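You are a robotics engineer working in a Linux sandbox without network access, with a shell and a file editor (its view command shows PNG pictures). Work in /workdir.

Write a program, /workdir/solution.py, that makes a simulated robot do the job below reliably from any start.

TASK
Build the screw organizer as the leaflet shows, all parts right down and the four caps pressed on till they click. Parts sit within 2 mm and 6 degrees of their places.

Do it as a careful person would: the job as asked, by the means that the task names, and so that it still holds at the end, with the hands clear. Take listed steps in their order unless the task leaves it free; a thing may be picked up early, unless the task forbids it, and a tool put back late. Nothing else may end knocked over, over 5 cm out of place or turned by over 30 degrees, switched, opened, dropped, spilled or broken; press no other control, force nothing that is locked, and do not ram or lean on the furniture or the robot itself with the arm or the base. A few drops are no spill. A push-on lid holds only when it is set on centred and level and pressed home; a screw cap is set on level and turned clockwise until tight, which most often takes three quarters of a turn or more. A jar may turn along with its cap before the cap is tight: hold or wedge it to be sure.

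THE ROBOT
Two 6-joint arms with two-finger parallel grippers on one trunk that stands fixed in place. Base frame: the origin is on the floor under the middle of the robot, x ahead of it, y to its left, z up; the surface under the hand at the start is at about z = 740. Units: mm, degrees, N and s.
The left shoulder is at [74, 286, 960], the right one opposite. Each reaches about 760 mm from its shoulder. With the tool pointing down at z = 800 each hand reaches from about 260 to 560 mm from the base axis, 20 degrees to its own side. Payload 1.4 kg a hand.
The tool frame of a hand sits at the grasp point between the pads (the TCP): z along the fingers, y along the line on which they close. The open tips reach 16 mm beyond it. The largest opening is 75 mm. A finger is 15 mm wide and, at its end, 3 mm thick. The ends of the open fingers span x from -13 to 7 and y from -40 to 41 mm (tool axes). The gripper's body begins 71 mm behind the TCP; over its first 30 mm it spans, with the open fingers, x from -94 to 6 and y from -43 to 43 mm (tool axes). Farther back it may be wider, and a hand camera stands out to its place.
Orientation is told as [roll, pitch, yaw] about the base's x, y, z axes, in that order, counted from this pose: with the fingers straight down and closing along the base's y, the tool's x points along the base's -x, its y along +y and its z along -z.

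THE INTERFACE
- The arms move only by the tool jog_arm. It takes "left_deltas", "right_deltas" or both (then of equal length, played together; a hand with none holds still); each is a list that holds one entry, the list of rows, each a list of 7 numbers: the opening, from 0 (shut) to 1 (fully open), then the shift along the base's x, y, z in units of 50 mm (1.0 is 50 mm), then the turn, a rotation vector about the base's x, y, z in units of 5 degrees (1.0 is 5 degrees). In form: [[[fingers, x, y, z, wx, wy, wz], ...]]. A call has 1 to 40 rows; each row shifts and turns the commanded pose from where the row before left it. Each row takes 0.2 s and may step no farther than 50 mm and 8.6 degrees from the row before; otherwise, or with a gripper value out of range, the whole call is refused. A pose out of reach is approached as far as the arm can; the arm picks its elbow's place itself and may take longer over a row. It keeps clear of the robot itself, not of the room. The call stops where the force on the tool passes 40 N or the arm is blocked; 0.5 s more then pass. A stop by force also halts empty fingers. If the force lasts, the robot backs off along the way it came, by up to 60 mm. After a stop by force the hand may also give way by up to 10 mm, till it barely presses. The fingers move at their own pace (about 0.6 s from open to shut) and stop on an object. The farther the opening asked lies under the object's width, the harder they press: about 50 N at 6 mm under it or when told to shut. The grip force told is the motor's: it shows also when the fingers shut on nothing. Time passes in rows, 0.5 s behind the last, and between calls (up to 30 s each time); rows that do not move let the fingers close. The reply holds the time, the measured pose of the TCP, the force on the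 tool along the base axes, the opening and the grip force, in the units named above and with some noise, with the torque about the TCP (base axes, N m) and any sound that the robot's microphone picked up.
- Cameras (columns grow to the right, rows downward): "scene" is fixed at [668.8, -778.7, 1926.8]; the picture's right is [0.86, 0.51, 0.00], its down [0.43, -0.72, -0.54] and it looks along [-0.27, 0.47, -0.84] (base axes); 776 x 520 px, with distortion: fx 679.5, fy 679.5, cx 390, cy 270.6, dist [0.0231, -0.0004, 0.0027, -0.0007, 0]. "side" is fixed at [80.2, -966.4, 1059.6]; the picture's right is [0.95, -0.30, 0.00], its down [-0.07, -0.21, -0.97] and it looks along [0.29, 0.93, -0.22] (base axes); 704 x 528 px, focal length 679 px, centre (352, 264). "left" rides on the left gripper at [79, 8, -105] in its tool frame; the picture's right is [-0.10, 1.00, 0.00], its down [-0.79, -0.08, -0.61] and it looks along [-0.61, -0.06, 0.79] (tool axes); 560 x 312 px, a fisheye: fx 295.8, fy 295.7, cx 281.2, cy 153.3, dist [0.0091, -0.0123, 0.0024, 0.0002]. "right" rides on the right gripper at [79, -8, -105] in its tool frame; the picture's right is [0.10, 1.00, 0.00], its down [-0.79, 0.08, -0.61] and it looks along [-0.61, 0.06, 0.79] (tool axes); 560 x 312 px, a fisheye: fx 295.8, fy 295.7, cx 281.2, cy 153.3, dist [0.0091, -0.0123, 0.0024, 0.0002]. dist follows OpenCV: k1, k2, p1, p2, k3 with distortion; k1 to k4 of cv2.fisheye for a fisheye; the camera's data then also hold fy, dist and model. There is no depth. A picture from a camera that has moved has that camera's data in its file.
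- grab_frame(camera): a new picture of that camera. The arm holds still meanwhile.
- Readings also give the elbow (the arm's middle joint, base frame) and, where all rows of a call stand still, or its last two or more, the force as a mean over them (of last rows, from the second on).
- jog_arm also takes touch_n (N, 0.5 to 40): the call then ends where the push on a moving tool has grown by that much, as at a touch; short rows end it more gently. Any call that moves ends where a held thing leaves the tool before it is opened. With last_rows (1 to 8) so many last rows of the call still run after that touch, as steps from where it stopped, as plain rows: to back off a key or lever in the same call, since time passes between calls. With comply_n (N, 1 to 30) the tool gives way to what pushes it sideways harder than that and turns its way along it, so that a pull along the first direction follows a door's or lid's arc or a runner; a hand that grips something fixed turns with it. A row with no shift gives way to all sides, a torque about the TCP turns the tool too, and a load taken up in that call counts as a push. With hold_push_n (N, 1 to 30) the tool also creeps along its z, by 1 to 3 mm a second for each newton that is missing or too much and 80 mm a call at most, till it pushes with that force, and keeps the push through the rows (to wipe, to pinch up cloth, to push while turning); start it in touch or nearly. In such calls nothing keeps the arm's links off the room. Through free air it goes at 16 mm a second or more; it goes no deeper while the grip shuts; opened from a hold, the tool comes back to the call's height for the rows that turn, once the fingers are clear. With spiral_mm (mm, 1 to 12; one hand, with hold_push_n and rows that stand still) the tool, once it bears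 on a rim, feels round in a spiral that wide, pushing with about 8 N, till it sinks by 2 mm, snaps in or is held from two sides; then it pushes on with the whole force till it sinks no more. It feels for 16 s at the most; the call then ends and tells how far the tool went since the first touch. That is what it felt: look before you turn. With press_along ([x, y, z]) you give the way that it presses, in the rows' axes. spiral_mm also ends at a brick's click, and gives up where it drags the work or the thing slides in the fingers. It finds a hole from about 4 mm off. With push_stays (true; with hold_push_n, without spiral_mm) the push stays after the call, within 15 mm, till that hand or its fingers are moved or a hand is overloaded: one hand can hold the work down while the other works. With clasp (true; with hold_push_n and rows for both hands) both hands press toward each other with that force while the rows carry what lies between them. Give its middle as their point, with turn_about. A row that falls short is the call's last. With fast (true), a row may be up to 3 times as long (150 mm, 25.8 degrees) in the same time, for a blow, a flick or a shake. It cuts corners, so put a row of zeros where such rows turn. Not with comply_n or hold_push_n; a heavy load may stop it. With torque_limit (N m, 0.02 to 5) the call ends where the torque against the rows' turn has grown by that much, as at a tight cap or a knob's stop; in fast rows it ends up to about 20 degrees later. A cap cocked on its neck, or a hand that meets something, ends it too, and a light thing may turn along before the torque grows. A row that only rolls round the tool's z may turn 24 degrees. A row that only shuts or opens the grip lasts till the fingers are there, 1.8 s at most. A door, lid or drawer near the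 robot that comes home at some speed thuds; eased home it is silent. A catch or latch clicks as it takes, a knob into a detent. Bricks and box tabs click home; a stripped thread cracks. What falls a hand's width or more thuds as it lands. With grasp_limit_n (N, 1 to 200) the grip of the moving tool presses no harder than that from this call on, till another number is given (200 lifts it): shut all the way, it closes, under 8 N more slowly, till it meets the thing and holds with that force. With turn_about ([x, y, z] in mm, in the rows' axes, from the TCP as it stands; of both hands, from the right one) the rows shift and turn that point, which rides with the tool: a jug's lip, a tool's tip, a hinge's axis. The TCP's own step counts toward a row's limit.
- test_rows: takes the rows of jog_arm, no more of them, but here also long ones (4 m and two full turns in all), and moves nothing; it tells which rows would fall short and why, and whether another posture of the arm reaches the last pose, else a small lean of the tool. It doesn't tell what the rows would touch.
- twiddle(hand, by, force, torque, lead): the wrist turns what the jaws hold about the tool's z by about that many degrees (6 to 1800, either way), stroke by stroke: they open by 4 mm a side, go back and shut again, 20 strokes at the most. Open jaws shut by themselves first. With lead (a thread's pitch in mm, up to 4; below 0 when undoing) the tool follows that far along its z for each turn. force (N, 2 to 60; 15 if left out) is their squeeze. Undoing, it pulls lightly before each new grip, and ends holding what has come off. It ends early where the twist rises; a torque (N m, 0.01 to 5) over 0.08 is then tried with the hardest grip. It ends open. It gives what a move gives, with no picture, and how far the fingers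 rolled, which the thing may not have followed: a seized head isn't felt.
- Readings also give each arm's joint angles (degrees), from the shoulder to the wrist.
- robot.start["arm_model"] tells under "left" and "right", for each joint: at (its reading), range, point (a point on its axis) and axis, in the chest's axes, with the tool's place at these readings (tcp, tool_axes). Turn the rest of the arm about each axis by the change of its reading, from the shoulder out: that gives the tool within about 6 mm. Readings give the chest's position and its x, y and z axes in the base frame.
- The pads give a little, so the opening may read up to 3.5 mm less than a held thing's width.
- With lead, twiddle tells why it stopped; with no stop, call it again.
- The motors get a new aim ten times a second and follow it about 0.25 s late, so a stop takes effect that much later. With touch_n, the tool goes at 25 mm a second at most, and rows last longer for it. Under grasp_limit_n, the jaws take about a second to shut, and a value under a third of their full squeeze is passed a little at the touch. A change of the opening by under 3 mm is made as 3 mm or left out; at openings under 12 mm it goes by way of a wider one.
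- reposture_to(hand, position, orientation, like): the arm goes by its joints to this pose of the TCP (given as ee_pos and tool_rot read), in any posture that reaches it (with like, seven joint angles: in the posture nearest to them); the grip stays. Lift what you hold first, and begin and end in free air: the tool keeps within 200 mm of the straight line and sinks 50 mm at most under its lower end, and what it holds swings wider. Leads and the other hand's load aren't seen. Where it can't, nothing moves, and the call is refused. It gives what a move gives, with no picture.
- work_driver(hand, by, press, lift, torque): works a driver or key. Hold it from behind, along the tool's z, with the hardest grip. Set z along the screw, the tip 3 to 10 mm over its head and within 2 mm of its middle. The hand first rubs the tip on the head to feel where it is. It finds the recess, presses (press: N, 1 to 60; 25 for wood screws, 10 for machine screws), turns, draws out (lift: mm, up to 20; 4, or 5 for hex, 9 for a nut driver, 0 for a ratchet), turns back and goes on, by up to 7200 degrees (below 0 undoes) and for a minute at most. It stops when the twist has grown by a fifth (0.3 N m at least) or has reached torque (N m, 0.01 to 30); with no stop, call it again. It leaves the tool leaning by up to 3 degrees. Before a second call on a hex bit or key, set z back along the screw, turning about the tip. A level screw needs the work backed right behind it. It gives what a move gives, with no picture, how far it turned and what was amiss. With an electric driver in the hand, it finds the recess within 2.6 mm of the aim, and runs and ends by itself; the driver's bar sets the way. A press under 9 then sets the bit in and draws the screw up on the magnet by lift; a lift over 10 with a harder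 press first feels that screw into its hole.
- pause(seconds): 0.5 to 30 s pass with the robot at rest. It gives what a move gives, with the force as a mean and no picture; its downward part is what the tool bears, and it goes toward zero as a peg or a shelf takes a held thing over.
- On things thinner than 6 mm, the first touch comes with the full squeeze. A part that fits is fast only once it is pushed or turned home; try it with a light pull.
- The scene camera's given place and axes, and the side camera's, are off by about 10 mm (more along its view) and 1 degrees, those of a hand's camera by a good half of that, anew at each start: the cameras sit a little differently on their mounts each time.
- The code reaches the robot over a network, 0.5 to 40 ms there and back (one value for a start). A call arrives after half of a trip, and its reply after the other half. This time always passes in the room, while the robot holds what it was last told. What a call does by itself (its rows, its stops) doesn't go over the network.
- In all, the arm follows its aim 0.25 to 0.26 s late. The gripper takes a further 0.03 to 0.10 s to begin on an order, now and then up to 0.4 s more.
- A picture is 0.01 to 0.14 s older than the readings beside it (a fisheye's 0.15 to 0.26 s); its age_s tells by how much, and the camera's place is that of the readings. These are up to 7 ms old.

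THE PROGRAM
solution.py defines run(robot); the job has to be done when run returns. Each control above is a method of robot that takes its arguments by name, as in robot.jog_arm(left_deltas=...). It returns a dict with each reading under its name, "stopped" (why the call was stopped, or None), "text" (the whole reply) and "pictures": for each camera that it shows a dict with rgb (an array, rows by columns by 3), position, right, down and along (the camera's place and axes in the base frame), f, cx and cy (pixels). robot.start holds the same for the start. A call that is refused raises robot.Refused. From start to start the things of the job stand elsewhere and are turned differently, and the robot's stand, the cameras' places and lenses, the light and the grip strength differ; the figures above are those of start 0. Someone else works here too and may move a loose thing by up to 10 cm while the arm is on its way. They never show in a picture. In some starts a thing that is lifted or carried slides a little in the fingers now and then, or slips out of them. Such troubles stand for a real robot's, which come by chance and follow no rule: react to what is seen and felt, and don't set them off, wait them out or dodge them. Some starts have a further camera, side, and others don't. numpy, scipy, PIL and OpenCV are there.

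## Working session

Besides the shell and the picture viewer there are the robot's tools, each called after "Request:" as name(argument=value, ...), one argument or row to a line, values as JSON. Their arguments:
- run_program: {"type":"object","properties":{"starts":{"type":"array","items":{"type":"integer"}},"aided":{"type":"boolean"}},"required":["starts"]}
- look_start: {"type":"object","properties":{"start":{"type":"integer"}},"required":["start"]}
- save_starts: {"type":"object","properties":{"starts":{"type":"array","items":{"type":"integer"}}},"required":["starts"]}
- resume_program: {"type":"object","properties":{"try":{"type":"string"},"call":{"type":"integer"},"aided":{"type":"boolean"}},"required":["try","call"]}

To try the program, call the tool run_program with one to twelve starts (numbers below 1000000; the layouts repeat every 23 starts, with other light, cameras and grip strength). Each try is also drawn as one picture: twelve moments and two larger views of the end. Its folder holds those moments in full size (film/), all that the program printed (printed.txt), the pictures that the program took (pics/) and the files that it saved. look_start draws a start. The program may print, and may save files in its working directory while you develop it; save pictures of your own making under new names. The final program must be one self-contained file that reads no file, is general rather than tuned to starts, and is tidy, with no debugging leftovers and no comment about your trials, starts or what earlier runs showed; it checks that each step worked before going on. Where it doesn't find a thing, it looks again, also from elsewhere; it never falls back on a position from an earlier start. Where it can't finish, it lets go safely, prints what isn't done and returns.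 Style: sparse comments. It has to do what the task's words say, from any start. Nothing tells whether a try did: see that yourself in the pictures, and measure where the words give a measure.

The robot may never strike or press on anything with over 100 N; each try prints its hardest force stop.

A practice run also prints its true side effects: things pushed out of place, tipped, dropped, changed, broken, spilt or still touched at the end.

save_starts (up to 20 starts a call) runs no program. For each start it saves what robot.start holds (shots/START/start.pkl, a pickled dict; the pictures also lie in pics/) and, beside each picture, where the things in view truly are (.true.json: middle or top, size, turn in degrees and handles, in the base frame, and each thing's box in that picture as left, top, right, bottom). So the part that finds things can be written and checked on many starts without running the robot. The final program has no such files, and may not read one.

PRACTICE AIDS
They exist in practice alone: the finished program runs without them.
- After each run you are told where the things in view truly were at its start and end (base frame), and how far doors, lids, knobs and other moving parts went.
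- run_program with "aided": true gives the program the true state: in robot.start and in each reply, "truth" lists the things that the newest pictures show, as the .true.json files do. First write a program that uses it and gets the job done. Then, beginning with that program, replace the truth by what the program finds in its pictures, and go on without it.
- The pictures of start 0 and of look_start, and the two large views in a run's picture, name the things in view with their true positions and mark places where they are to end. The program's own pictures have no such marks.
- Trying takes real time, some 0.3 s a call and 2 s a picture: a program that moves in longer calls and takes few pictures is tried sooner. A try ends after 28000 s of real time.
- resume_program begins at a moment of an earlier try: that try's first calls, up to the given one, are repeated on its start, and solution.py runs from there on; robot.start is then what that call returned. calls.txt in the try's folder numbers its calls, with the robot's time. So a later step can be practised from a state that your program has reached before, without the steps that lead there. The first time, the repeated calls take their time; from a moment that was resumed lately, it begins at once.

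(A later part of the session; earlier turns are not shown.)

```bash
cd /workdir; cat src/g_room.py src/h_plan.py
```

```text
# ---------------------------------------------------------------- moving without touching anything

LEAFLET_X, BEAM_X, BEAM_TOP = 186, 168, 120
LEAST_BEND = 14.5 * DEG
NOBODY = np.full((1, 3), 1e4)


class Room:
    """The height of all that stands on and round the table, on a millimetre grid, widened by several margins."""

    HALF = np.array([420, 600])

    def __init__(self, bodies, kit, slid):
        cells = np.ogrid[-self.HALF[0]:self.HALF[0] + 1, -self.HALF[1]:self.HALF[1] + 1]
        ahead, x, y = (np.float32(row[0] * cells[0] + row[1] * cells[1] + row[3]) for row in (kit[0], slid[0], slid[1]))
        leaflet = np.clip((x - LEAFLET_X) * 2, 0, 250) * (abs(y) < 250)
        height = np.float32(functools.reduce(np.maximum, [
            BEAM_TOP * (ahead < BEAM_X), leaflet, 2000 * (x > 395), 165 * (y > 475), 70 * (y < -440)]))
        for body in bodies:
            for piece in body.solid.adds:
                corners = move(body.T, piece.corners)
                cells = np.clip(np.round(corners[:, :2] + self.HALF), 0, 2 * self.HALF).astype(np.int32)
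                low, high = cells.min(0), cells.max(0) + 1
                patch = np.zeros(high - low, np.float32)
                cv2.fillConvexPoly(patch, cv2.convexHull((cells - low)[:, ::-1].copy()), float(corners[:, 2].max()))
                area = height[low[0]:high[0], low[1]:high[1]]
                np.maximum(area, patch, out=area)
        self.maps = {r: cv2.dilate(height, cv2.getStructuringElement(cv2.MORPH_ELLIPSE if r < 6 else cv2.MORPH_RECT,
                                                                     (2 * r + 1,) * 2)) for r in (2, 5, 9, 18)}

    def above(self, points, margin):
        """How far the lowest of each set of points lies above what is within a margin of it."""
        cells = np.clip(points[..., :2] + self.HALF + 0.5, 0, 2 * self.HALF).astype(np.int32)
        return (points[..., 2] - self.maps[margin][cells[..., 0], cells[..., 1]]).min(-1)


class Mover:
    """Routes and viewpoints for the arms."""

    def __init__(self, scene):
        self.scene, self.rooms = scene, {}

    def room(self, *but):
        return self.room_of([b for b in self.scene.bodies(*but) if not getattr(b, 'held', False)])

    def room_of(self, bodies):
        key = np.round([b.T for b in bodies] + [self.scene.kit / 30], 1).tobytes()
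        if key not in self.rooms:
            self.rooms = {**dict(list(self.rooms.items())[-2:]), key: Room(bodies, self.scene.kit, self.scene.slid)}
        return self.rooms[key]

    @staticmethod
    def cloud(arm, q):
        """Points on the fingers with what they hold, on the hand and on the arm."""
        fingers, hand, limbs = arm.points(q, arm.gape)
        if arm.part is not None:
            fingers = np.concatenate([fingers, move(arm.model.tool(q) @ arm.grip, arm.part.solid.skin(8))], -2)
        return fingers, hand, limbs

    def spare(self, arm, q, others=None):
        """Millimetres to spare beyond the margins for free travel, at each posture. others: the other arm's points."""
        fingers, hand, limbs = self.cloud(arm, q)
        room = self.room()
        near = np.concatenate([fingers[:, ::3], hand], 1)
        spare = np.min([room.above(fingers, 9) - 10, room.above(hand, 18) - 12, room.above(limbs, 18) - 15,
                        move(self.scene.kit, near)[..., 0].min(1) - 130], 0)
        if others is None:
            others = np.vstack(self.cloud(arm.other, arm.other.q))
        ok = spare > -20
        spare[ok] = np.minimum(spare[ok], distance(np.concatenate([near, limbs], 1)[ok], others) - 32)
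        return spare

    def route(self, arm, goal):
        """Joint waypoints to a posture, or None."""
        def raised(q, mm):
            return arm.model.rough(shift(Z, mm) @ arm.model.tool(q), LEAST_BEND)

        def length(way):
            return norm(np.diff([arm.q, *way], axis=0) * [2, 2, 2, 1, 1, 0.6]).sum()

        ends = np.minimum(self.spare(arm, np.array([arm.q, goal])), 0)
        ups = [[[]] + [[raised(q, mm)] for mm in (50, 110)] for q in (arm.q, goal)]
        middles = [[]] + [[np.r_[swing, parked(arm)[1:4], q[4:] * k]] for q in (arm.q, goal) for k in (0, 1)
                          for swing in (arm.q[0], goal[0], parked(arm)[0])]
        ways = [a + m + b + [goal] for a in ups[0] for b in ups[1] for m in middles]
        ways.sort(key=length)
        wild = (arm.q + goal) / 2 + RANDOM.normal(size=(80, 6)) * 30 * DEG
        ways += sorted([ups[0][1] * (k % 2) + [q] + ups[1][1] * (k % 2) + [goal] for k, q in enumerate(wild)], key=length)
        for way in ways:
            if len(way) > 1 and arm.chain.room(np.array(way[:-1])).min() < 2:
                continue
            path = interpolate([arm.q, *way], 1.5)
            gone = [np.r_[0, np.cumsum(abs(np.diff(p, axis=0)).max(1))] / DEG for p in (path, path[::-1])]
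            least = np.minimum(np.where(gone[0] < 12, ends[0], 0), np.where(gone[1][::-1] < 12, ends[1], 0)) - 1.5
            if all((self.spare(arm, path[k::4]) > least[k::4]).all() for k in (1, 3, 0, 2) if k < len(path)):
                return way

    def go(self, arm, goal):
        """Travels to a posture; the other arm makes way if it has to."""
        self.make_way(arm, goal[None])
        if not self.try_go(arm, goal):
            self.park(arm.other)
            if not self.try_go(arm, goal):
                raise Trouble(f'no free way for the {arm.hand} arm')

    def try_go(self, arm, goal):
        if abs(goal - arm.q).max() < 0.3 * DEG:
            return True
        way = self.route(arm, goal)
        if way is not None:
            arm.travel(way)
        return way is not None

    def park(self, arm):
        if abs(arm.q - parked(arm)).max() > 5 * DEG and not self.try_go(arm, parked(arm)):
            raise Trouble(f'no free way back for the {arm.hand} arm')

    def make_way(self, arm, q):
        """Parks the other arm if it is too near to some postures."""
        if distance(np.concatenate(self.cloud(arm, q), 1), np.vstack(self.cloud(arm.other, arm.other.q))).min() < 32:
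            self.park(arm.other)

    def clear(self, arm, T, way, least=15):
        """The nearest tool pose along a way from T from which the arm may travel freely."""
        q = arm.model.rough(shift(way, np.arange(least, least + 100, 5)) @ T, LEAST_BEND)
        count = max(np.cumprod(arm.chain.room(q) > 1).sum(), 1)
        return arm.model.tool(q[np.minimum(self.spare(arm, q[:count], NOBODY), 2).argmax()])

    def come(self, arm, T, way, least=15):
        """Travels to where a straight move to the tool pose T can begin, and gives that pose."""
        start = self.clear(arm, T, way, least)
        self.make_way(arm, arm.model.rough(nudge(T, np.outer(np.linspace(0, 1, 5), gap(start, T)))))
        self.go(arm, arm.model.solve(start))
        return start

    def approach(self, arm, T):
        """Travels to a tool pose close to the other hand, the last of the way along the fingers."""
        backs = T @ shift(Z, -np.arange(0, 100, 10))
        q = arm.model.rough(backs)
        count = max(np.cumprod(arm.chain.room(q) > 1).sum(), 1)
        k = np.minimum(self.spare(arm, q[:count]), 2).argmax()
        if not self.try_go(arm, arm.model.solve(backs[k])):
            raise Trouble('no free way to the other hand')
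        if k:
            arm.line(T)

    def leave(self, arm, way, least=15):
        return arm.line(self.clear(arm, arm.tool, way, least), 60)

    def vantages(self, arm, target, distances, elevations, cost, count, others=None):
        """Free postures from which the hand's camera looks at a point, cheapest first, with the camera's poses."""
        n = 6000
        up, around = RANDOM.uniform(*elevations, n) * DEG, RANDOM.uniform(0, 2 * np.pi, n)
        back = np.stack([np.cos(up) * np.cos(around), np.cos(up) * np.sin(around), np.sin(up)], 1)
        cameras = frame(RANDOM.normal(size=(n, 3)) - Z * 2 * np.cos(up)[:, None], -back,
                        target + back * RANDOM.uniform(*distances, (n, 1)))
        cameras = cameras @ pose(w=RANDOM.uniform((-19, -12, 0), (-11, 12, 0), (n, 3)) * DEG)
        q = arm.model.rough(cameras @ inv(arm.model.mount()))
        ok = arm.chain.room(q) > 6
        q, cameras = q[ok], cameras[ok]
        order = np.argsort(cost(q, cameras) + norm(q - arm.q) * 0.15)
        found = []
        for k in range(0, min(len(order), 600), 40):
            found += list(order[k:k + 40][self.spare(arm, q[order[k:k + 40]], others) > 3])
            if len(found) >= count:
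                break
        return q[found[:count]], cameras[found[:count]]


def distance(sets, others):
    """The least distance of each set of points from some others, up to 60 mm."""
    near = ((sets > others.min(0) - 60) & (sets < others.max(0) + 60)).all(-1)
    gaps = np.full(near.shape, 60.0)
    if near.any():
        gaps[near] = np.minimum(cKDTree(others).query(sets[near], distance_upper_bound=60)[0], 60)
    return gaps.min(-1)


def parked(arm):
    return np.array([arm.side * 22, 0, 92, 72, 0, 0]) * DEG


# ---------------------------------------------------------------- choosing grasps

NEVER = 1000.0
SPREAD, TIP = 16, 16
HANDOVER_COST, BACK_OFF, EARLY, RACK_LEAN = 7, 50, 42, 9

Hold = collections.namedtuple('Hold', 'arm G width')


def opened(width, lean=0):
    return np.minimum(width + SPREAD + 1.6 * abs(lean), FULL_OPEN)


def leaned(kind, T, degrees):
    """A standing panel's pose, leaning over its lower edge."""
    foot = shift(Z, kind.solid.low[2] * np.sign(T[2, 2]))
    return T @ foot @ turn(X, degrees) @ inv(foot)


def hand_costs(arm, tools, widths, openings, room, lift):
    """What it costs an arm to come to each tool pose from above, to shut on a width and to leave by a lift."""
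    cost = np.full(len(tools), NEVER)
    i = np.flatnonzero((abs(tools[:, 2, 1]) < 0.42) & (tools[:, 2, 2] < 0.05) & (tools[:, 2, 3] > 5))
    if not len(i):
        return cost
    q, raised = arm.model.rough(tools[i]), arm.model.rough(shift(Z, lift) @ tools[i], LEAST_BEND)
    free = np.minimum(arm.chain.room(q), arm.chain.room(raised))
    usable = np.flatnonzero((free > 2) & (abs(q - raised).max(1) < 60 * DEG))
    for k in (usable[n:n + 300] for n in range(0, len(usable), 300)):
        fingers, hand, limbs = arm.points(q[k], openings[i[k]])
        fingers = np.concatenate([fingers, move(tools[i[k]], finger_points(widths[i[k]]))], 1)
        tight, loose = room.above(fingers, 2), room.above(fingers, 5)
        body = np.min([room.above(hand, 5), room.above(limbs, 18) - 10], 0)
        price = (8 / free[k] + 1.5 * np.exp(-np.maximum(tight, 0) / 2) + 0.6 * np.exp(-np.maximum(loose, 0) / 3)
                 + 2 * np.exp(-np.maximum(body, 0) / 5) + np.exp(-np.maximum(room.above(hand, 18), 0) / 10)
                 + 0.8 * (1 + tools[i[k], 2, 2]) + 12 * tools[i[k], 2, 1] ** 2)
        cost[i[k]] = np.where((tight > 0.5) & (body > 3), price, NEVER)
    return cost


class Reach:
    """What each grasp costs one arm with the part at T, or in whichever stance suits that grasp best.

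    A stance is a height and a lean, for panels that the arm does not get to otherwise.
    """

    def __init__(self, arm, kind, T, room, top, stances, G, widths):
        costs, poses, least, widths = [], [], NEVER, np.tile(widths, len(kind.twins))
        for height, lean in stances:
            extra = 0.7 * abs(lean) + 2.5 * max(abs(lean) - RACK_LEAN, 0) + 3 * (height > 0)
            poses.append(leaned(kind, shift(Z, height) @ T, lean) @ kind.twins)
            costs.append(np.full((len(kind.twins), len(G)), NEVER))
            if extra < least - 0.5:
                costs[-1].flat = extra + hand_costs(arm, products(poses[-1], G), widths, opened(widths, lean), room, top - height)
                least = min(least, costs[-1].min() + 1)
        best = np.concatenate(costs).argmin(0)
        self.cost, self.poses = np.concatenate(costs).min(0), np.concatenate(poses)[best]
        self.stances, self.twins = np.array(stances)[best // len(kind.twins)], kind.twins[best % len(kind.twins)]


def leans(height, *degrees):
    return [(height, s * d) for d in degrees for s in SIGNS[not d:]]


def hand_points(width, step):
    """Points on a hand whose fingers are anywhere between holding a width and letting it go."""
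    return np.vstack([FINGER[s].skin(step) + s * w / 2 * Y for s in SIGNS for w in (width, opened(width))]
                     + [PALM.skin(3 * step)])


def room_for_both(A, B, a_widths, b_widths):
    """Millimetres between two hands that hold one part by the grasps A and B, as either comes and goes."""
    gaps, between = np.full(len(A), 12.0), inv(A) @ B
    for a, b in set(zip(a_widths, b_widths)):
        tree, i = cKDTree(hand_points(a, 2.5)), np.flatnonzero((a_widths == a) & (b_widths == b))
        for step, own, other in [(16, 0, 0), (5, 0, 0)] + [(7, *pair) for d in (12, 28) for pair in ((0, d), (d, 0))]:
            i = i[gaps[i] > 2]
            points = move(shift(Z, own) @ between[i] @ shift(Z, -other), hand_points(b, step))
            gaps[i] = np.minimum(gaps[i], tree.query(points, distance_upper_bound=12)[0].min(1, initial=12))
    return gaps


class Planner:
    """Which part goes to which site, by which hands and grasps."""

    def __init__(self, scene, mover):
        self.scene, self.mover = scene, mover

    def picks(self, part, room):
        standing = part.kind.stock and abs(part.T[2, 2]) > 0.9
        stances = leans(0, 0, 3, 6, RACK_LEAN, 11, 14) if standing else leans(0, 0)
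        return {arm: Reach(arm, part.kind, part.T, room, 20, stances, *part.kind.grasps[:2]) for arm in self.scene.arms}

    @staticmethod
    def place(arm, kind, site, room, *grasps):
        stances = leans(0, 0, 2, 4) if kind.stock else leans(0, 0)
        if kind in WALLS:
            stances += leans(EARLY, 0, 3, 5, 7, 9)
        return Reach(arm, kind, site, room, kind.rims[0] + 8, stances, *(grasps or kind.grasps[:2]))

    def places(self, kind, site, room):
        return {arm: self.place(arm, kind, site, room) for arm in self.scene.arms}

    @staticmethod
    def _estimate(kind, picks, places):
        weak = kind.grasps[2]
        direct = min((picks[arm].cost + places[arm].cost + weak).min() for arm in picks)
        relayed = min((picks[a].cost + weak).min() + (places[b].cost + weak).min() + HANDOVER_COST * (1 + (a is b))
                      for a in picks for b in places)
        return min(direct, relayed, 100.0)

    def jobs(self, kind, parts, sites):
        """Pairs of part and site, the one to do first at the front."""
        now, bare = [self.picks(part, self.mover.room(part)) for part in parts], self.mover.room(*parts)
        later = [picks if cheapest(picks) < 6 else self.picks(part, bare) for part, picks in zip(parts, now)]
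        places = [self.places(kind, site, bare) for site in sites]
        cost, waiting = (np.array([[self._estimate(kind, a, b) for b in places] for a in picks]) for picks in (later, now))
        cost += 0.2 * RANDOM.random(cost.shape)
        pairs = sorted(zip(*linear_sum_assignment(cost)),
                       key=lambda p: waiting[p] - cost[p] + 3 * parts[p[0]].fails - np.sign(sites[p[1]][0, 3]))
        note('costs', kind.name, cost.round(1).tolist(), np.array(pairs).tolist())
        return [(parts[i], sites[j]) for i, j in pairs]

    def holds(self, part, site):
        """The holds by which a part gets to a site, one after the other, with its pose for the first."""
        kind, room = part.kind, self.mover.room(part)
        G, widths, weak = kind.grasps
        picks, places, options = None if part.held else self.picks(part, room), self.places(kind, site, room), []
        for arm in self.scene.arms:
            if arm.part is part:
                start = inv(squared(arm.grip, arm.planned))[None], np.array([arm.width]), np.zeros(1), part.T[None]
                direct = self.place(arm, kind, site, room, *start[:2]).cost - 5 + 8 * arm.misses
            elif part.held:
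                continue
            else:
                start = G, widths, picks[arm].cost + weak + 0.5 * part.fails * RANDOM.random(len(G)), picks[arm].poses
                direct = start[2] + places[arm].cost
            k = direct.argmin()
            options.append((direct[k], [Hold(arm, start[0][k], start[1][k])], start[3][k]))
            for arms in ([arm, arm.other], [arm, arm.other, arm]):
                least = start[2].min() + (places[arms[-1]].cost + weak).min() + HANDOVER_COST * (len(arms) - 1)
                if least < min(min(option[0] for option in options), NEVER / 2):
                    options += self._relay(kind, arms, start, places[arms[-1]].cost)
        cost, holds, T = min(options, key=lambda option: option[0])
        if cost > NEVER / 2:
            raise Trouble(f'no grasp takes the {kind.name} to its place')
        note('holds', kind.name, '%.1f' % cost, [(h.arm.hand, h.G[:3, 3].round().tolist(), h.G[:3, 2].round(2).tolist()) for h in holds])
        return holds, T

    def _relay(self, kind, arms, start, end_costs, n=2500):
        def draw(G, widths, costs):
            odds = np.exp(-(costs - costs.min()) / 1.5)
            k = RANDOM.choice(len(G), n, p=odds / odds.sum())
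            return k, G[k], widths[k], costs[k]

        G, widths, weak = kind.grasps
        first, *stages = [draw(*start[:3])] + [draw(G, widths, weak)] * (len(arms) - 2) + [draw(G, widths, weak + end_costs)]
        grasps = [first[1]] + [kind.twins[RANDOM.integers(len(kind.twins), size=n)] @ stage[1] for stage in stages]
        _, _, widths, costs = zip(first, *stages)
        cost = sum(costs) + HANDOVER_COST * len(stages)
        for k in range(len(stages)):
            i = np.flatnonzero(cost < NEVER)
            gaps = room_for_both(grasps[k][i], grasps[k + 1][i], widths[k][i], widths[k + 1][i])
            cost[i] += np.where(gaps > 3, 8 / gaps.clip(1), NEVER)
        for i in np.argsort(cost)[:40]:
            holds = [Hold(arm, G[i], width[i]) for arm, G, width in zip(arms, grasps, widths)]
            if cost[i] < NEVER and all(self.meetings(kind, *pair, 1) for pair in zip(holds, holds[1:])):
                return [(cost[i], holds, start[3][first[0][i]])]
        return []

    def meetings(self, kind, giver, taker, count, n=4000):
        """Poses in the air in which one hand can pass a part to the other, the best first."""
        spots = move(inv(self.scene.kit), RANDOM.uniform((300, -130, 870), (500, 130, 1080), (n, 3)))
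        T = pose(spots, Rotation.from_quat(RANDOM.normal(size=(n, 4))).as_rotvec())
        ends = [(hold, back) for back in (0, BACK_OFF) for hold in (giver, taker)]
        for hold, back in ends:
            T = T[hold.arm.chain.room(hold.arm.model.rough(T @ hold.G @ shift(Z, -back))) > 5]
            if not len(T):
                return []
        q = [hold.arm.model.rough(T @ hold.G @ shift(Z, -back)) for hold, back in ends]
        free = np.min([hold.arm.chain.room(angles) for (hold, _), angles in zip(ends, q)], 0)
        cost = 15 / free + T[:, 2, 3] / 150 + sum((T @ hold.G @ hold.arm.model.mount())[:, 2, 2] for hold in (giver, taker))
        found, room = [], self.mover.room()
        for k in np.argsort(cost)[:40]:
            clouds = [hold.arm.points(angles[k], opened(hold.width)) for (hold, _), angles in zip(ends, q)]
            points = np.vstack([np.vstack(cloud) for cloud in clouds] + [move(T[k], kind.solid.skin(8))])
            if (room.above(points, 18) > 20 and move(self.scene.kit, np.vstack([c[1] for c in clouds]))[:, 0].min() > 135
                    and min(distance(clouds[a][2][None], np.vstack(clouds[1 - a]))[0] for a in (0, 1)) > 35
                    and distance(clouds[0][1][None], clouds[1][1])[0] > 20):
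                found.append(T[k])
                if len(found) == count:
                    break
        return found

    def poke(self, part, spot, depth):
        """An arm and a tool pose that set the shut fingertips on a spot on top of a part, which may sink by a depth."""
        ways = unit(grid(*[np.linspace(-0.9, 0.9, 13)] * 2, [-1]))
        tools = products(frame(Y, ways, spot - (TIP - 1) * ways), turn(Z, np.arange(0, 360, 30)))
        across = abs(tools[:, :3, 1] @ part.T[:3, 1]) * bool(part.kind.stock)
        options, shut = [], np.zeros(len(tools))
        for arm in self.scene.arms:
            cost = hand_costs(arm, shift(Z, -depth) @ tools, shut, shut, self.mover.room(part), depth + 20)
            cost += 2 * across + 6 * (1 + tools[:, 2, 2])
            options.append((cost.min(), arm, tools[cost.argmin()]))
        cost, arm, tool = min(options, key=lambda option: option[0])
        if cost > NEVER / 2:
            raise Trouble(f'no finger gets to the top of the {part.kind.name}')
        return arm, tool

    def resting_place(self, arm, n=1500):
        """A tool pose that sets the part in the hand onto a free, low spot."""
        part, room, widths = arm.part, self.mover.room(), np.full(n, arm.width)
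        T = turn(Z, RANDOM.uniform(0, 360, n)) @ levelled(part.T, 90)
        T[:, :2, 3] = RANDOM.uniform((-180, -400), (150, 400), (n, 2))
        T[:, 2, 3] -= room.above(move(T, part.solid.skin(8)), 18)
        tools = T @ inv(arm.grip)
        return tools[np.argmin(hand_costs(arm, tools, widths, opened(widths), room, 20) + T[:, 2, 3] / 2)]

    def walled_in(self):
        """A cap that is within easy reach now, but would not be once the organizer stands."""
        caps = [part for part in self.scene.parts if part.kind is CAP and part.site is None]
        built = KIT + [Body(kind.solid, site) for kind in ORDER for site in kind.sites]
        for cap in caps:
            if cap.T is not None and abs(cap.T[1, 3] + HOLDER_Y) + abs(cap.T[2, 3] - CAP_HOLDER[0][2, 3]) > 8 and cap.fails < 3:
                later = cheapest(self.picks(cap, self.mover.room_of(built)))
                if later > 6 and cheapest(self.picks(cap, self.mover.room(cap))) < min(later - 2, 20):
                    return cap

    def free_hole(self, cap):
        """The hole of the cap holder that is best to put a cap in for later."""
        room = self.mover.room(cap)
        return min(CAP_HOLDER, key=lambda hole: cheapest(self.places(CAP, hole, room))
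                   - NEVER * min(room.above(move(hole, CAP.solid.adds[0].corners), 2) + 1, 0))


def cheapest(reaches):
    return min(reach.cost.min() for reach in reaches.values())
```

```bash
cd /workdir; cat src/j_look.py src/k_handle.py
```

```text
# ---------------------------------------------------------------- looking round

class Looker:
    """Takes the hand cameras to where they see what is not yet known well enough."""

    SPOTS = grid(np.arange(-190, 191, 31.6), np.arange(-420, 421, 30), [25])

    def __init__(self, scene, mover):
        self.scene, self.mover = scene, mover

    def _clear(self, arm, cameras, points):
        """For each camera pose, how well it shows each point: 0 if out of view or behind the hand."""
        lens = arm.lens
        pixels = grid(*[np.arange(4, n, 8) for n in lens.size[::-1]])[:, ::-1]
        lens.T = shift(Z, 1000) @ arm.model.mount()
        mask = Hits(gripper(shift(Z, 1000), arm.opening, FINGER_SEEN), lens.eye, lens.rays(pixels)).body < 0
        mask = cv2.erode(np.float32(mask).reshape(-1, len(range(4, lens.size[0], 8))), np.ones((3, 3)))
        pixels = lens.project(points, cameras)
        sharp = np.minimum(300 / norm(points - cameras[:, None, :3, 3]), 1.1) ** 2
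        return sample(mask, pixels / 8 - 0.5) * lens.shows(pixels, 15) * sharp

    def _shown(self, arm, cameras):
        shown = self._clear(arm, cameras, self.SPOTS)
        for row, eye in zip(shown, cameras[:, :3, 3]):
            row *= Hits(self.scene.bodies(), eye, unit(self.SPOTS - eye)).depth > norm(self.SPOTS - eye) - 15
        return shown

    def sweep(self, arm, need, count):
        """Pictures that cover the arm's side of the table; need tells how much each spot still wants one."""
        views, own = [], np.clip(self.SPOTS[:, 1] * arm.side / 100 + 0.8, 0.1, 1)
        for _ in range(count):
            want = need * own
            options = [self.mover.vantages(arm, self.SPOTS[k], (230, 400), (40, 90), lambda q, cameras: RANDOM.random(len(q)), 10)
                       for k in RANDOM.choice(len(want), 5, p=want ** 2 / (want @ want))]
            q, cameras = (np.concatenate(column) for column in zip(*options))
            if not len(q):
                continue
            shown = self._shown(arm, cameras)
            kit = self._clear(arm, cameras, grid((-100, 0, 100), np.arange(-350, 351, 70), [20])).sum(1)
            k = np.argmax(shown @ want * np.minimum(kit / 8, 1) / (4 + norm(q - arm.q)))
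            self.mover.go(arm, q[k])
            view, = self.scene.shoot(arm)
            note('sweep', arm.hand, q[k] / DEG, 'err', (arm.q - q[k]) / DEG, 'q %.2f n %d' % (view.fit.quality, view.fit.count), view.placed)
            if view.placed:
                views.append(view)
                need *= 1 - 0.6 * shown[k]
                arm.asked = 0
        return views

    def find_missing(self, count=3):
        """Sweeps the table until every part is found."""
        scene, views, need = self.scene, [], np.ones(len(self.SPOTS))
        for _ in range(4):
            for arm in scene.arms:
                if arm.part is None:
                    views += self.sweep(arm, need, count)
                    self.mover.park(arm)
            views += scene.shoot(*scene.mounts)
            for material in (WALNUT, CHERRY, PINE):
                missing = [part for part in scene.parts if part.T is None and part.kind.material == material]
                if missing:
                    search(scene, views, missing, self.mover.room())
            for part in scene.parts:
                if part.T is not None and not part.certain:
                    self.inspect(part)
            if all(part.T is not None for part in scene.parts):
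                return
            count = 2

    def close_up(self, part, earlier):
        """A picture of a part from nearby and from a new side, by whichever free hand gets the better one."""
        spot, options = move(part.T, part.solid.centre), []
        points = move(part.T, part.solid.patches(30)[0])
        sides = unit(np.array([view.eye for view in earlier if view.fisheye] + [spot + Z]) - spot)

        def cost(q, cameras):
            to = cameras[:, :3, 3] - spot
            return norm(to) / 120 + 2 * (unit(to) @ sides.T).max(1) ** 3

        for arm in self.scene.arms:
            if arm.part is None:
                q, cameras = self.mover.vantages(arm, spot, (170 + part.solid.radius / 2, 380), (25, 75), cost, 25,
                                                 np.vstack(self.mover.cloud(arm.other, parked(arm.other))))
                for posture, price, eye in zip(q, cost(q, cameras), cameras[:, :3, 3]):
                    hits = Hits(self.scene.bodies(part), eye, unit(points - eye))
                    options.append((price + 4 * np.mean(hits.depth < norm(points - eye) - 2), arm, posture))
        if not options:
            return []
        _, arm, posture = min(options, key=lambda option: option[0])
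        self.mover.go(arm, posture)
        return [view for view in self.scene.shoot(arm) if view.placed]

    def inspect(self, part):
        """Looks closer until it is clear how a part lies; forgets it if it is not there."""
        fresh = []
        for _ in range(4):
            fresh += self.close_up(part, fresh + part.views[:1])
            if not fresh:
                continue
            views, others, kind = seeing(fresh + part.views, part.kind, part.T), self.scene.bodies(part), part.kind
            evidence = Evidence(views, others, kind.material)
            T, _ = climb(lambda poses: evidence.over(kind.solid, poses), guesses(kind, part.T[:3, 3], 8), 4, 12)
            fit = max((identify(kind, U, views, others, self.mover.room(part)) for U in (part.T, T)), key=lambda fit: fit.score)
            part.settle(fit, views)
            note('inspect', kind.name, fit.T[:3, 3], 'q %.2f n %d lead %.0f' % (fit.quality, fit.count, fit.lead))
            if part.certain:
                return
        if not fresh or fit.quality < 0.4:
            part.T = None


# ---------------------------------------------------------------- taking, passing and letting go

GIVE = 4


def upward(tool):
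    """The most upward way in the plane of the pads."""
    return unit(Z - tool[:3, 1] * tool[2, 1])


def squared(grip, planned):
    """A part's pose in the tool frame as the pads allow it: slid and turned between them, but not leaning."""
    return nudge(np.eye(4), gap(grip @ inv(planned), np.eye(4)) * [1, 0, 1, 0, 1, 0]) @ planned


def refit(solid, T, pivot, cov, views, others, tries=1):
    """Fits a part whose doubt is told about a pivot pose, with a wider doubt if the first fit is poor."""
    local, best = inv(pivot) @ T, None
    near = min(norm(T[:3, 3] - view.eye) / view.f[0] for view in views)
    for scale in 9 ** np.arange(tries):
        mm = np.sqrt(scale * (np.diag(cov)[:3].max() + np.diag(cov)[3:].max() * solid.radius ** 2))
        fit = fit_bodies(lambda U: [Body(solid, U @ local)], pivot, cov * scale, views, others, *stages_for(0.7 * mm / near))
        fit.T = fit.T @ local
        if best is None or fit.score > best.score + 0.05 * best.count:
            best = fit
        if best.quality > 0.6:
            break
    return best


class Handler:
    """Picks parts up, passes them from hand to hand and lets them go."""

    def __init__(self, scene, mover):
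        self.scene, self.mover = scene, mover

    def sight(self, arm, part, mm, degrees):
        """Refines a resting part's pose by the hand's own camera."""
        views, lean = self.scene.shoot(arm), 0.6 if levelled(part.T, 5) is not None else degrees
        fit = refit(part.solid, part.T, part.T, spread((mm, mm, 0.5), (lean, lean, degrees)), views, self.scene.bodies(part), 2)
        note('  sight', gap(fit.T, part.T) / np.repeat([1, DEG], 3), 'q %.2f n %d' % (fit.quality, fit.count))
        if fit.quality > 0.45:
            part.T = fit.T
        elif fit.count > 20:
            part.certain = False
            raise Trouble(f'the {part.kind.name} is not where it was')

    def regrip(self, arm, views, mm, degrees):
        """Refines how the part lies between the pads; it may also have swung round between them."""
        part, others = arm.part, self.scene.bodies(arm.part)
        T, cov = arm.tool @ squared(arm.grip, arm.planned), spread((mm, 0.4, mm), (0.5, degrees, 0.5), arm.tool)
        fit = refit(part.solid, T, arm.tool, cov, views, others, 3)
        for angle in (-15, 15, -30, 30) * bool(fit.quality < 0.55):
            swung = refit(part.solid, nudge(T, np.r_[0, 0, 0, arm.tool[:3, 1] * angle * DEG]), arm.tool, 4 * cov, views, others, 2)
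            fit = swung if swung.score > fit.score + 0.1 * fit.count else fit
        note('  regrip', gap(inv(arm.tool) @ fit.T, arm.grip) / np.repeat([1, DEG], 3), 'q %.2f n %d' % (fit.quality, fit.count), 'grip', gap(inv(arm.tool) @ fit.T, arm.planned) / np.repeat([1, DEG], 3))
        if fit.quality > 0.4:
            arm.grip, part.T = inv(arm.tool) @ fit.T, fit.T

    def close(self, hold, part, seen):
        """Shuts the fingers on a part seen at a pose; the pads square it up."""
        arm, planned = hold.arm, inv(hold.G)
        grip = squared(inv(arm.tool) @ seen, planned)
        arm.set_fingers(0)
        note('  closed', arm.opening, hold.width, gap(grip, planned) / np.repeat([1, DEG], 3))
        if not hold.width - GIVE < arm.opening < hold.width + 2:
            arm.set_fingers(opened(hold.width))
            part.certain = False
            raise Trouble(f'the fingers did not close on the {part.kind.name}')
        arm.part, arm.grip, arm.width, arm.planned, arm.misses, part.held = part, grip, hold.width, planned, 0, True
        arm.take(arm.read)

    def pick(self, hold, part, T):
        """Takes a part by a grasp told for its pose T, which may be a twin of its own or lean a little."""
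        arm, before = hold.arm, part.T
        local, up = inv(part.T) @ T, upward(T @ hold.G)
        arm.asked = opened(hold.width, apart(local, part.kind.twins)[1].min())
        above = inv(part.T) @ self.mover.come(arm, T @ hold.G, up, 30)
        self.sight(arm, part, 2, 3)
        if norm(move(part.T, part.solid.corners) - move(before, part.solid.corners)).max() > 9:
            raise Trouble(f'the {part.kind.name} has shifted')
        part.certain = False
        arm.reach(part.T @ above, within=3)
        arm.reach(shift(up, 10) @ part.T @ local @ hold.G, within=3)
        self.sight(arm, part, 0.7, 1.5)
        arm.reach(part.T @ local @ hold.G, 25)
        self.close(hold, part, part.T @ local)
        self.draw_out(arm, up)
        self.regrip(arm, self.scene.shoot(arm), 1, 2)

    def draw_out(self, arm, up):
        """Lifts a part off its place, with a light pull if it sticks."""
        start, goal = arm.tool, self.mover.clear(arm, arm.tool, up, 20)
        for pull in (5, 9, None):
            if arm.line(goal, 60) or gap(arm.tool, start)[:3] @ up > 16:
                return
            note('  STICKS', gap(arm.tool, start)[:3], arm.force)
            if pull:
                arm.press(pull * up, arm.tool[:3, 3])
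        self.open(arm)
        raise Trouble('a part does not come off its place')

    def hand_over(self, giver, taker, meetings):
        a, b, part = giver.arm, taker.arm, giver.arm.part
        b.asked = opened(taker.width)
        self.mover.park(b)
        for T in meetings:
            if self.mover.try_go(a, a.model.solve(T @ giver.G)):
                self.mover.approach(b, part.T @ taker.G @ shift(Z, -BACK_OFF))
                break
        else:
            raise Trouble('no way to a place where the hands can meet')
        fingers = gripper(inv(a.grip), a.opening, FINGER_SEEN)[:2]
        off = np.eye(4)
        for back, mm, degrees in ((18, 2.5, 1.5), (0, 0.8, 0.7)):
            view, = self.scene.shoot(b)
            view.blockers = b.bodies()
            seen = off @ part.T
            fit = refit(part.solid, seen, seen, spread(mm, degrees), [view], [Body(f.solid, seen @ f.T) for f in fingers], 2)
            note('  meet', gap(fit.T, seen) / np.repeat([1, DEG], 3), 'q %.2f n %d' % (fit.quality, fit.count))
            if fit.quality > 0.4:
                off = fit.T @ inv(part.T)
            b.reach(off @ part.T @ taker.G @ shift(Z, -back), 30)
        self.close(taker, part, off @ part.T)
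        self.open(a)
        part.held = True
        a.line(a.tool @ shift(Z, -BACK_OFF))
        self.regrip(b, self.scene.shoot(b), 1, 2)

    def open(self, arm):
        arm.rest()
        arm.part.held, arm.part.certain, arm.part = False, False, None
        arm.set_fingers(opened(arm.width))

    def put_down(self, arm, tool):
        self.mover.come(arm, tool, Z)
        arm.line(tool, 25, False)
        self.open(arm)
        self.mover.leave(arm, Z)

    def bear_down(self, arm, part, point, forces):
        """Presses harder step by step, until a part clicks or the hand begins to slide off."""
        start, clicks = move(inv(arm.tool), point), arm.clicks
        for force in forces:
            arm.press(-force * Z, move(arm.tool, start))
            note(' BEAR', force, move(arm.tool, start) - point, arm.force, arm.clicks > clicks)
            if arm.clicks > clicks or norm((move(arm.tool, start) - point)[:2]) > 4:
                break
        arm.rest(3)
        part.clicked |= arm.clicks > clicks

    def push(self, arm, tool, part, depth, force):
        """Pushes a part down with the shut fingertips. Gives a picture of it afterwards."""
        arm.asked = 0
        self.mover.come(arm, tool, Z, 20)
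        self.scene.shoot(arm)
        arm.reach(shift(Z, 5) @ tool, 30)
        arm.line(shift(Z, -depth - 1) @ tool, 25, False)
        self.bear_down(arm, part, move(arm.tool, TIP * Z), np.linspace(4, force, int(force / 6) + 1))
        self.mover.leave(arm, Z)
        return self.scene.shoot(arm)
```

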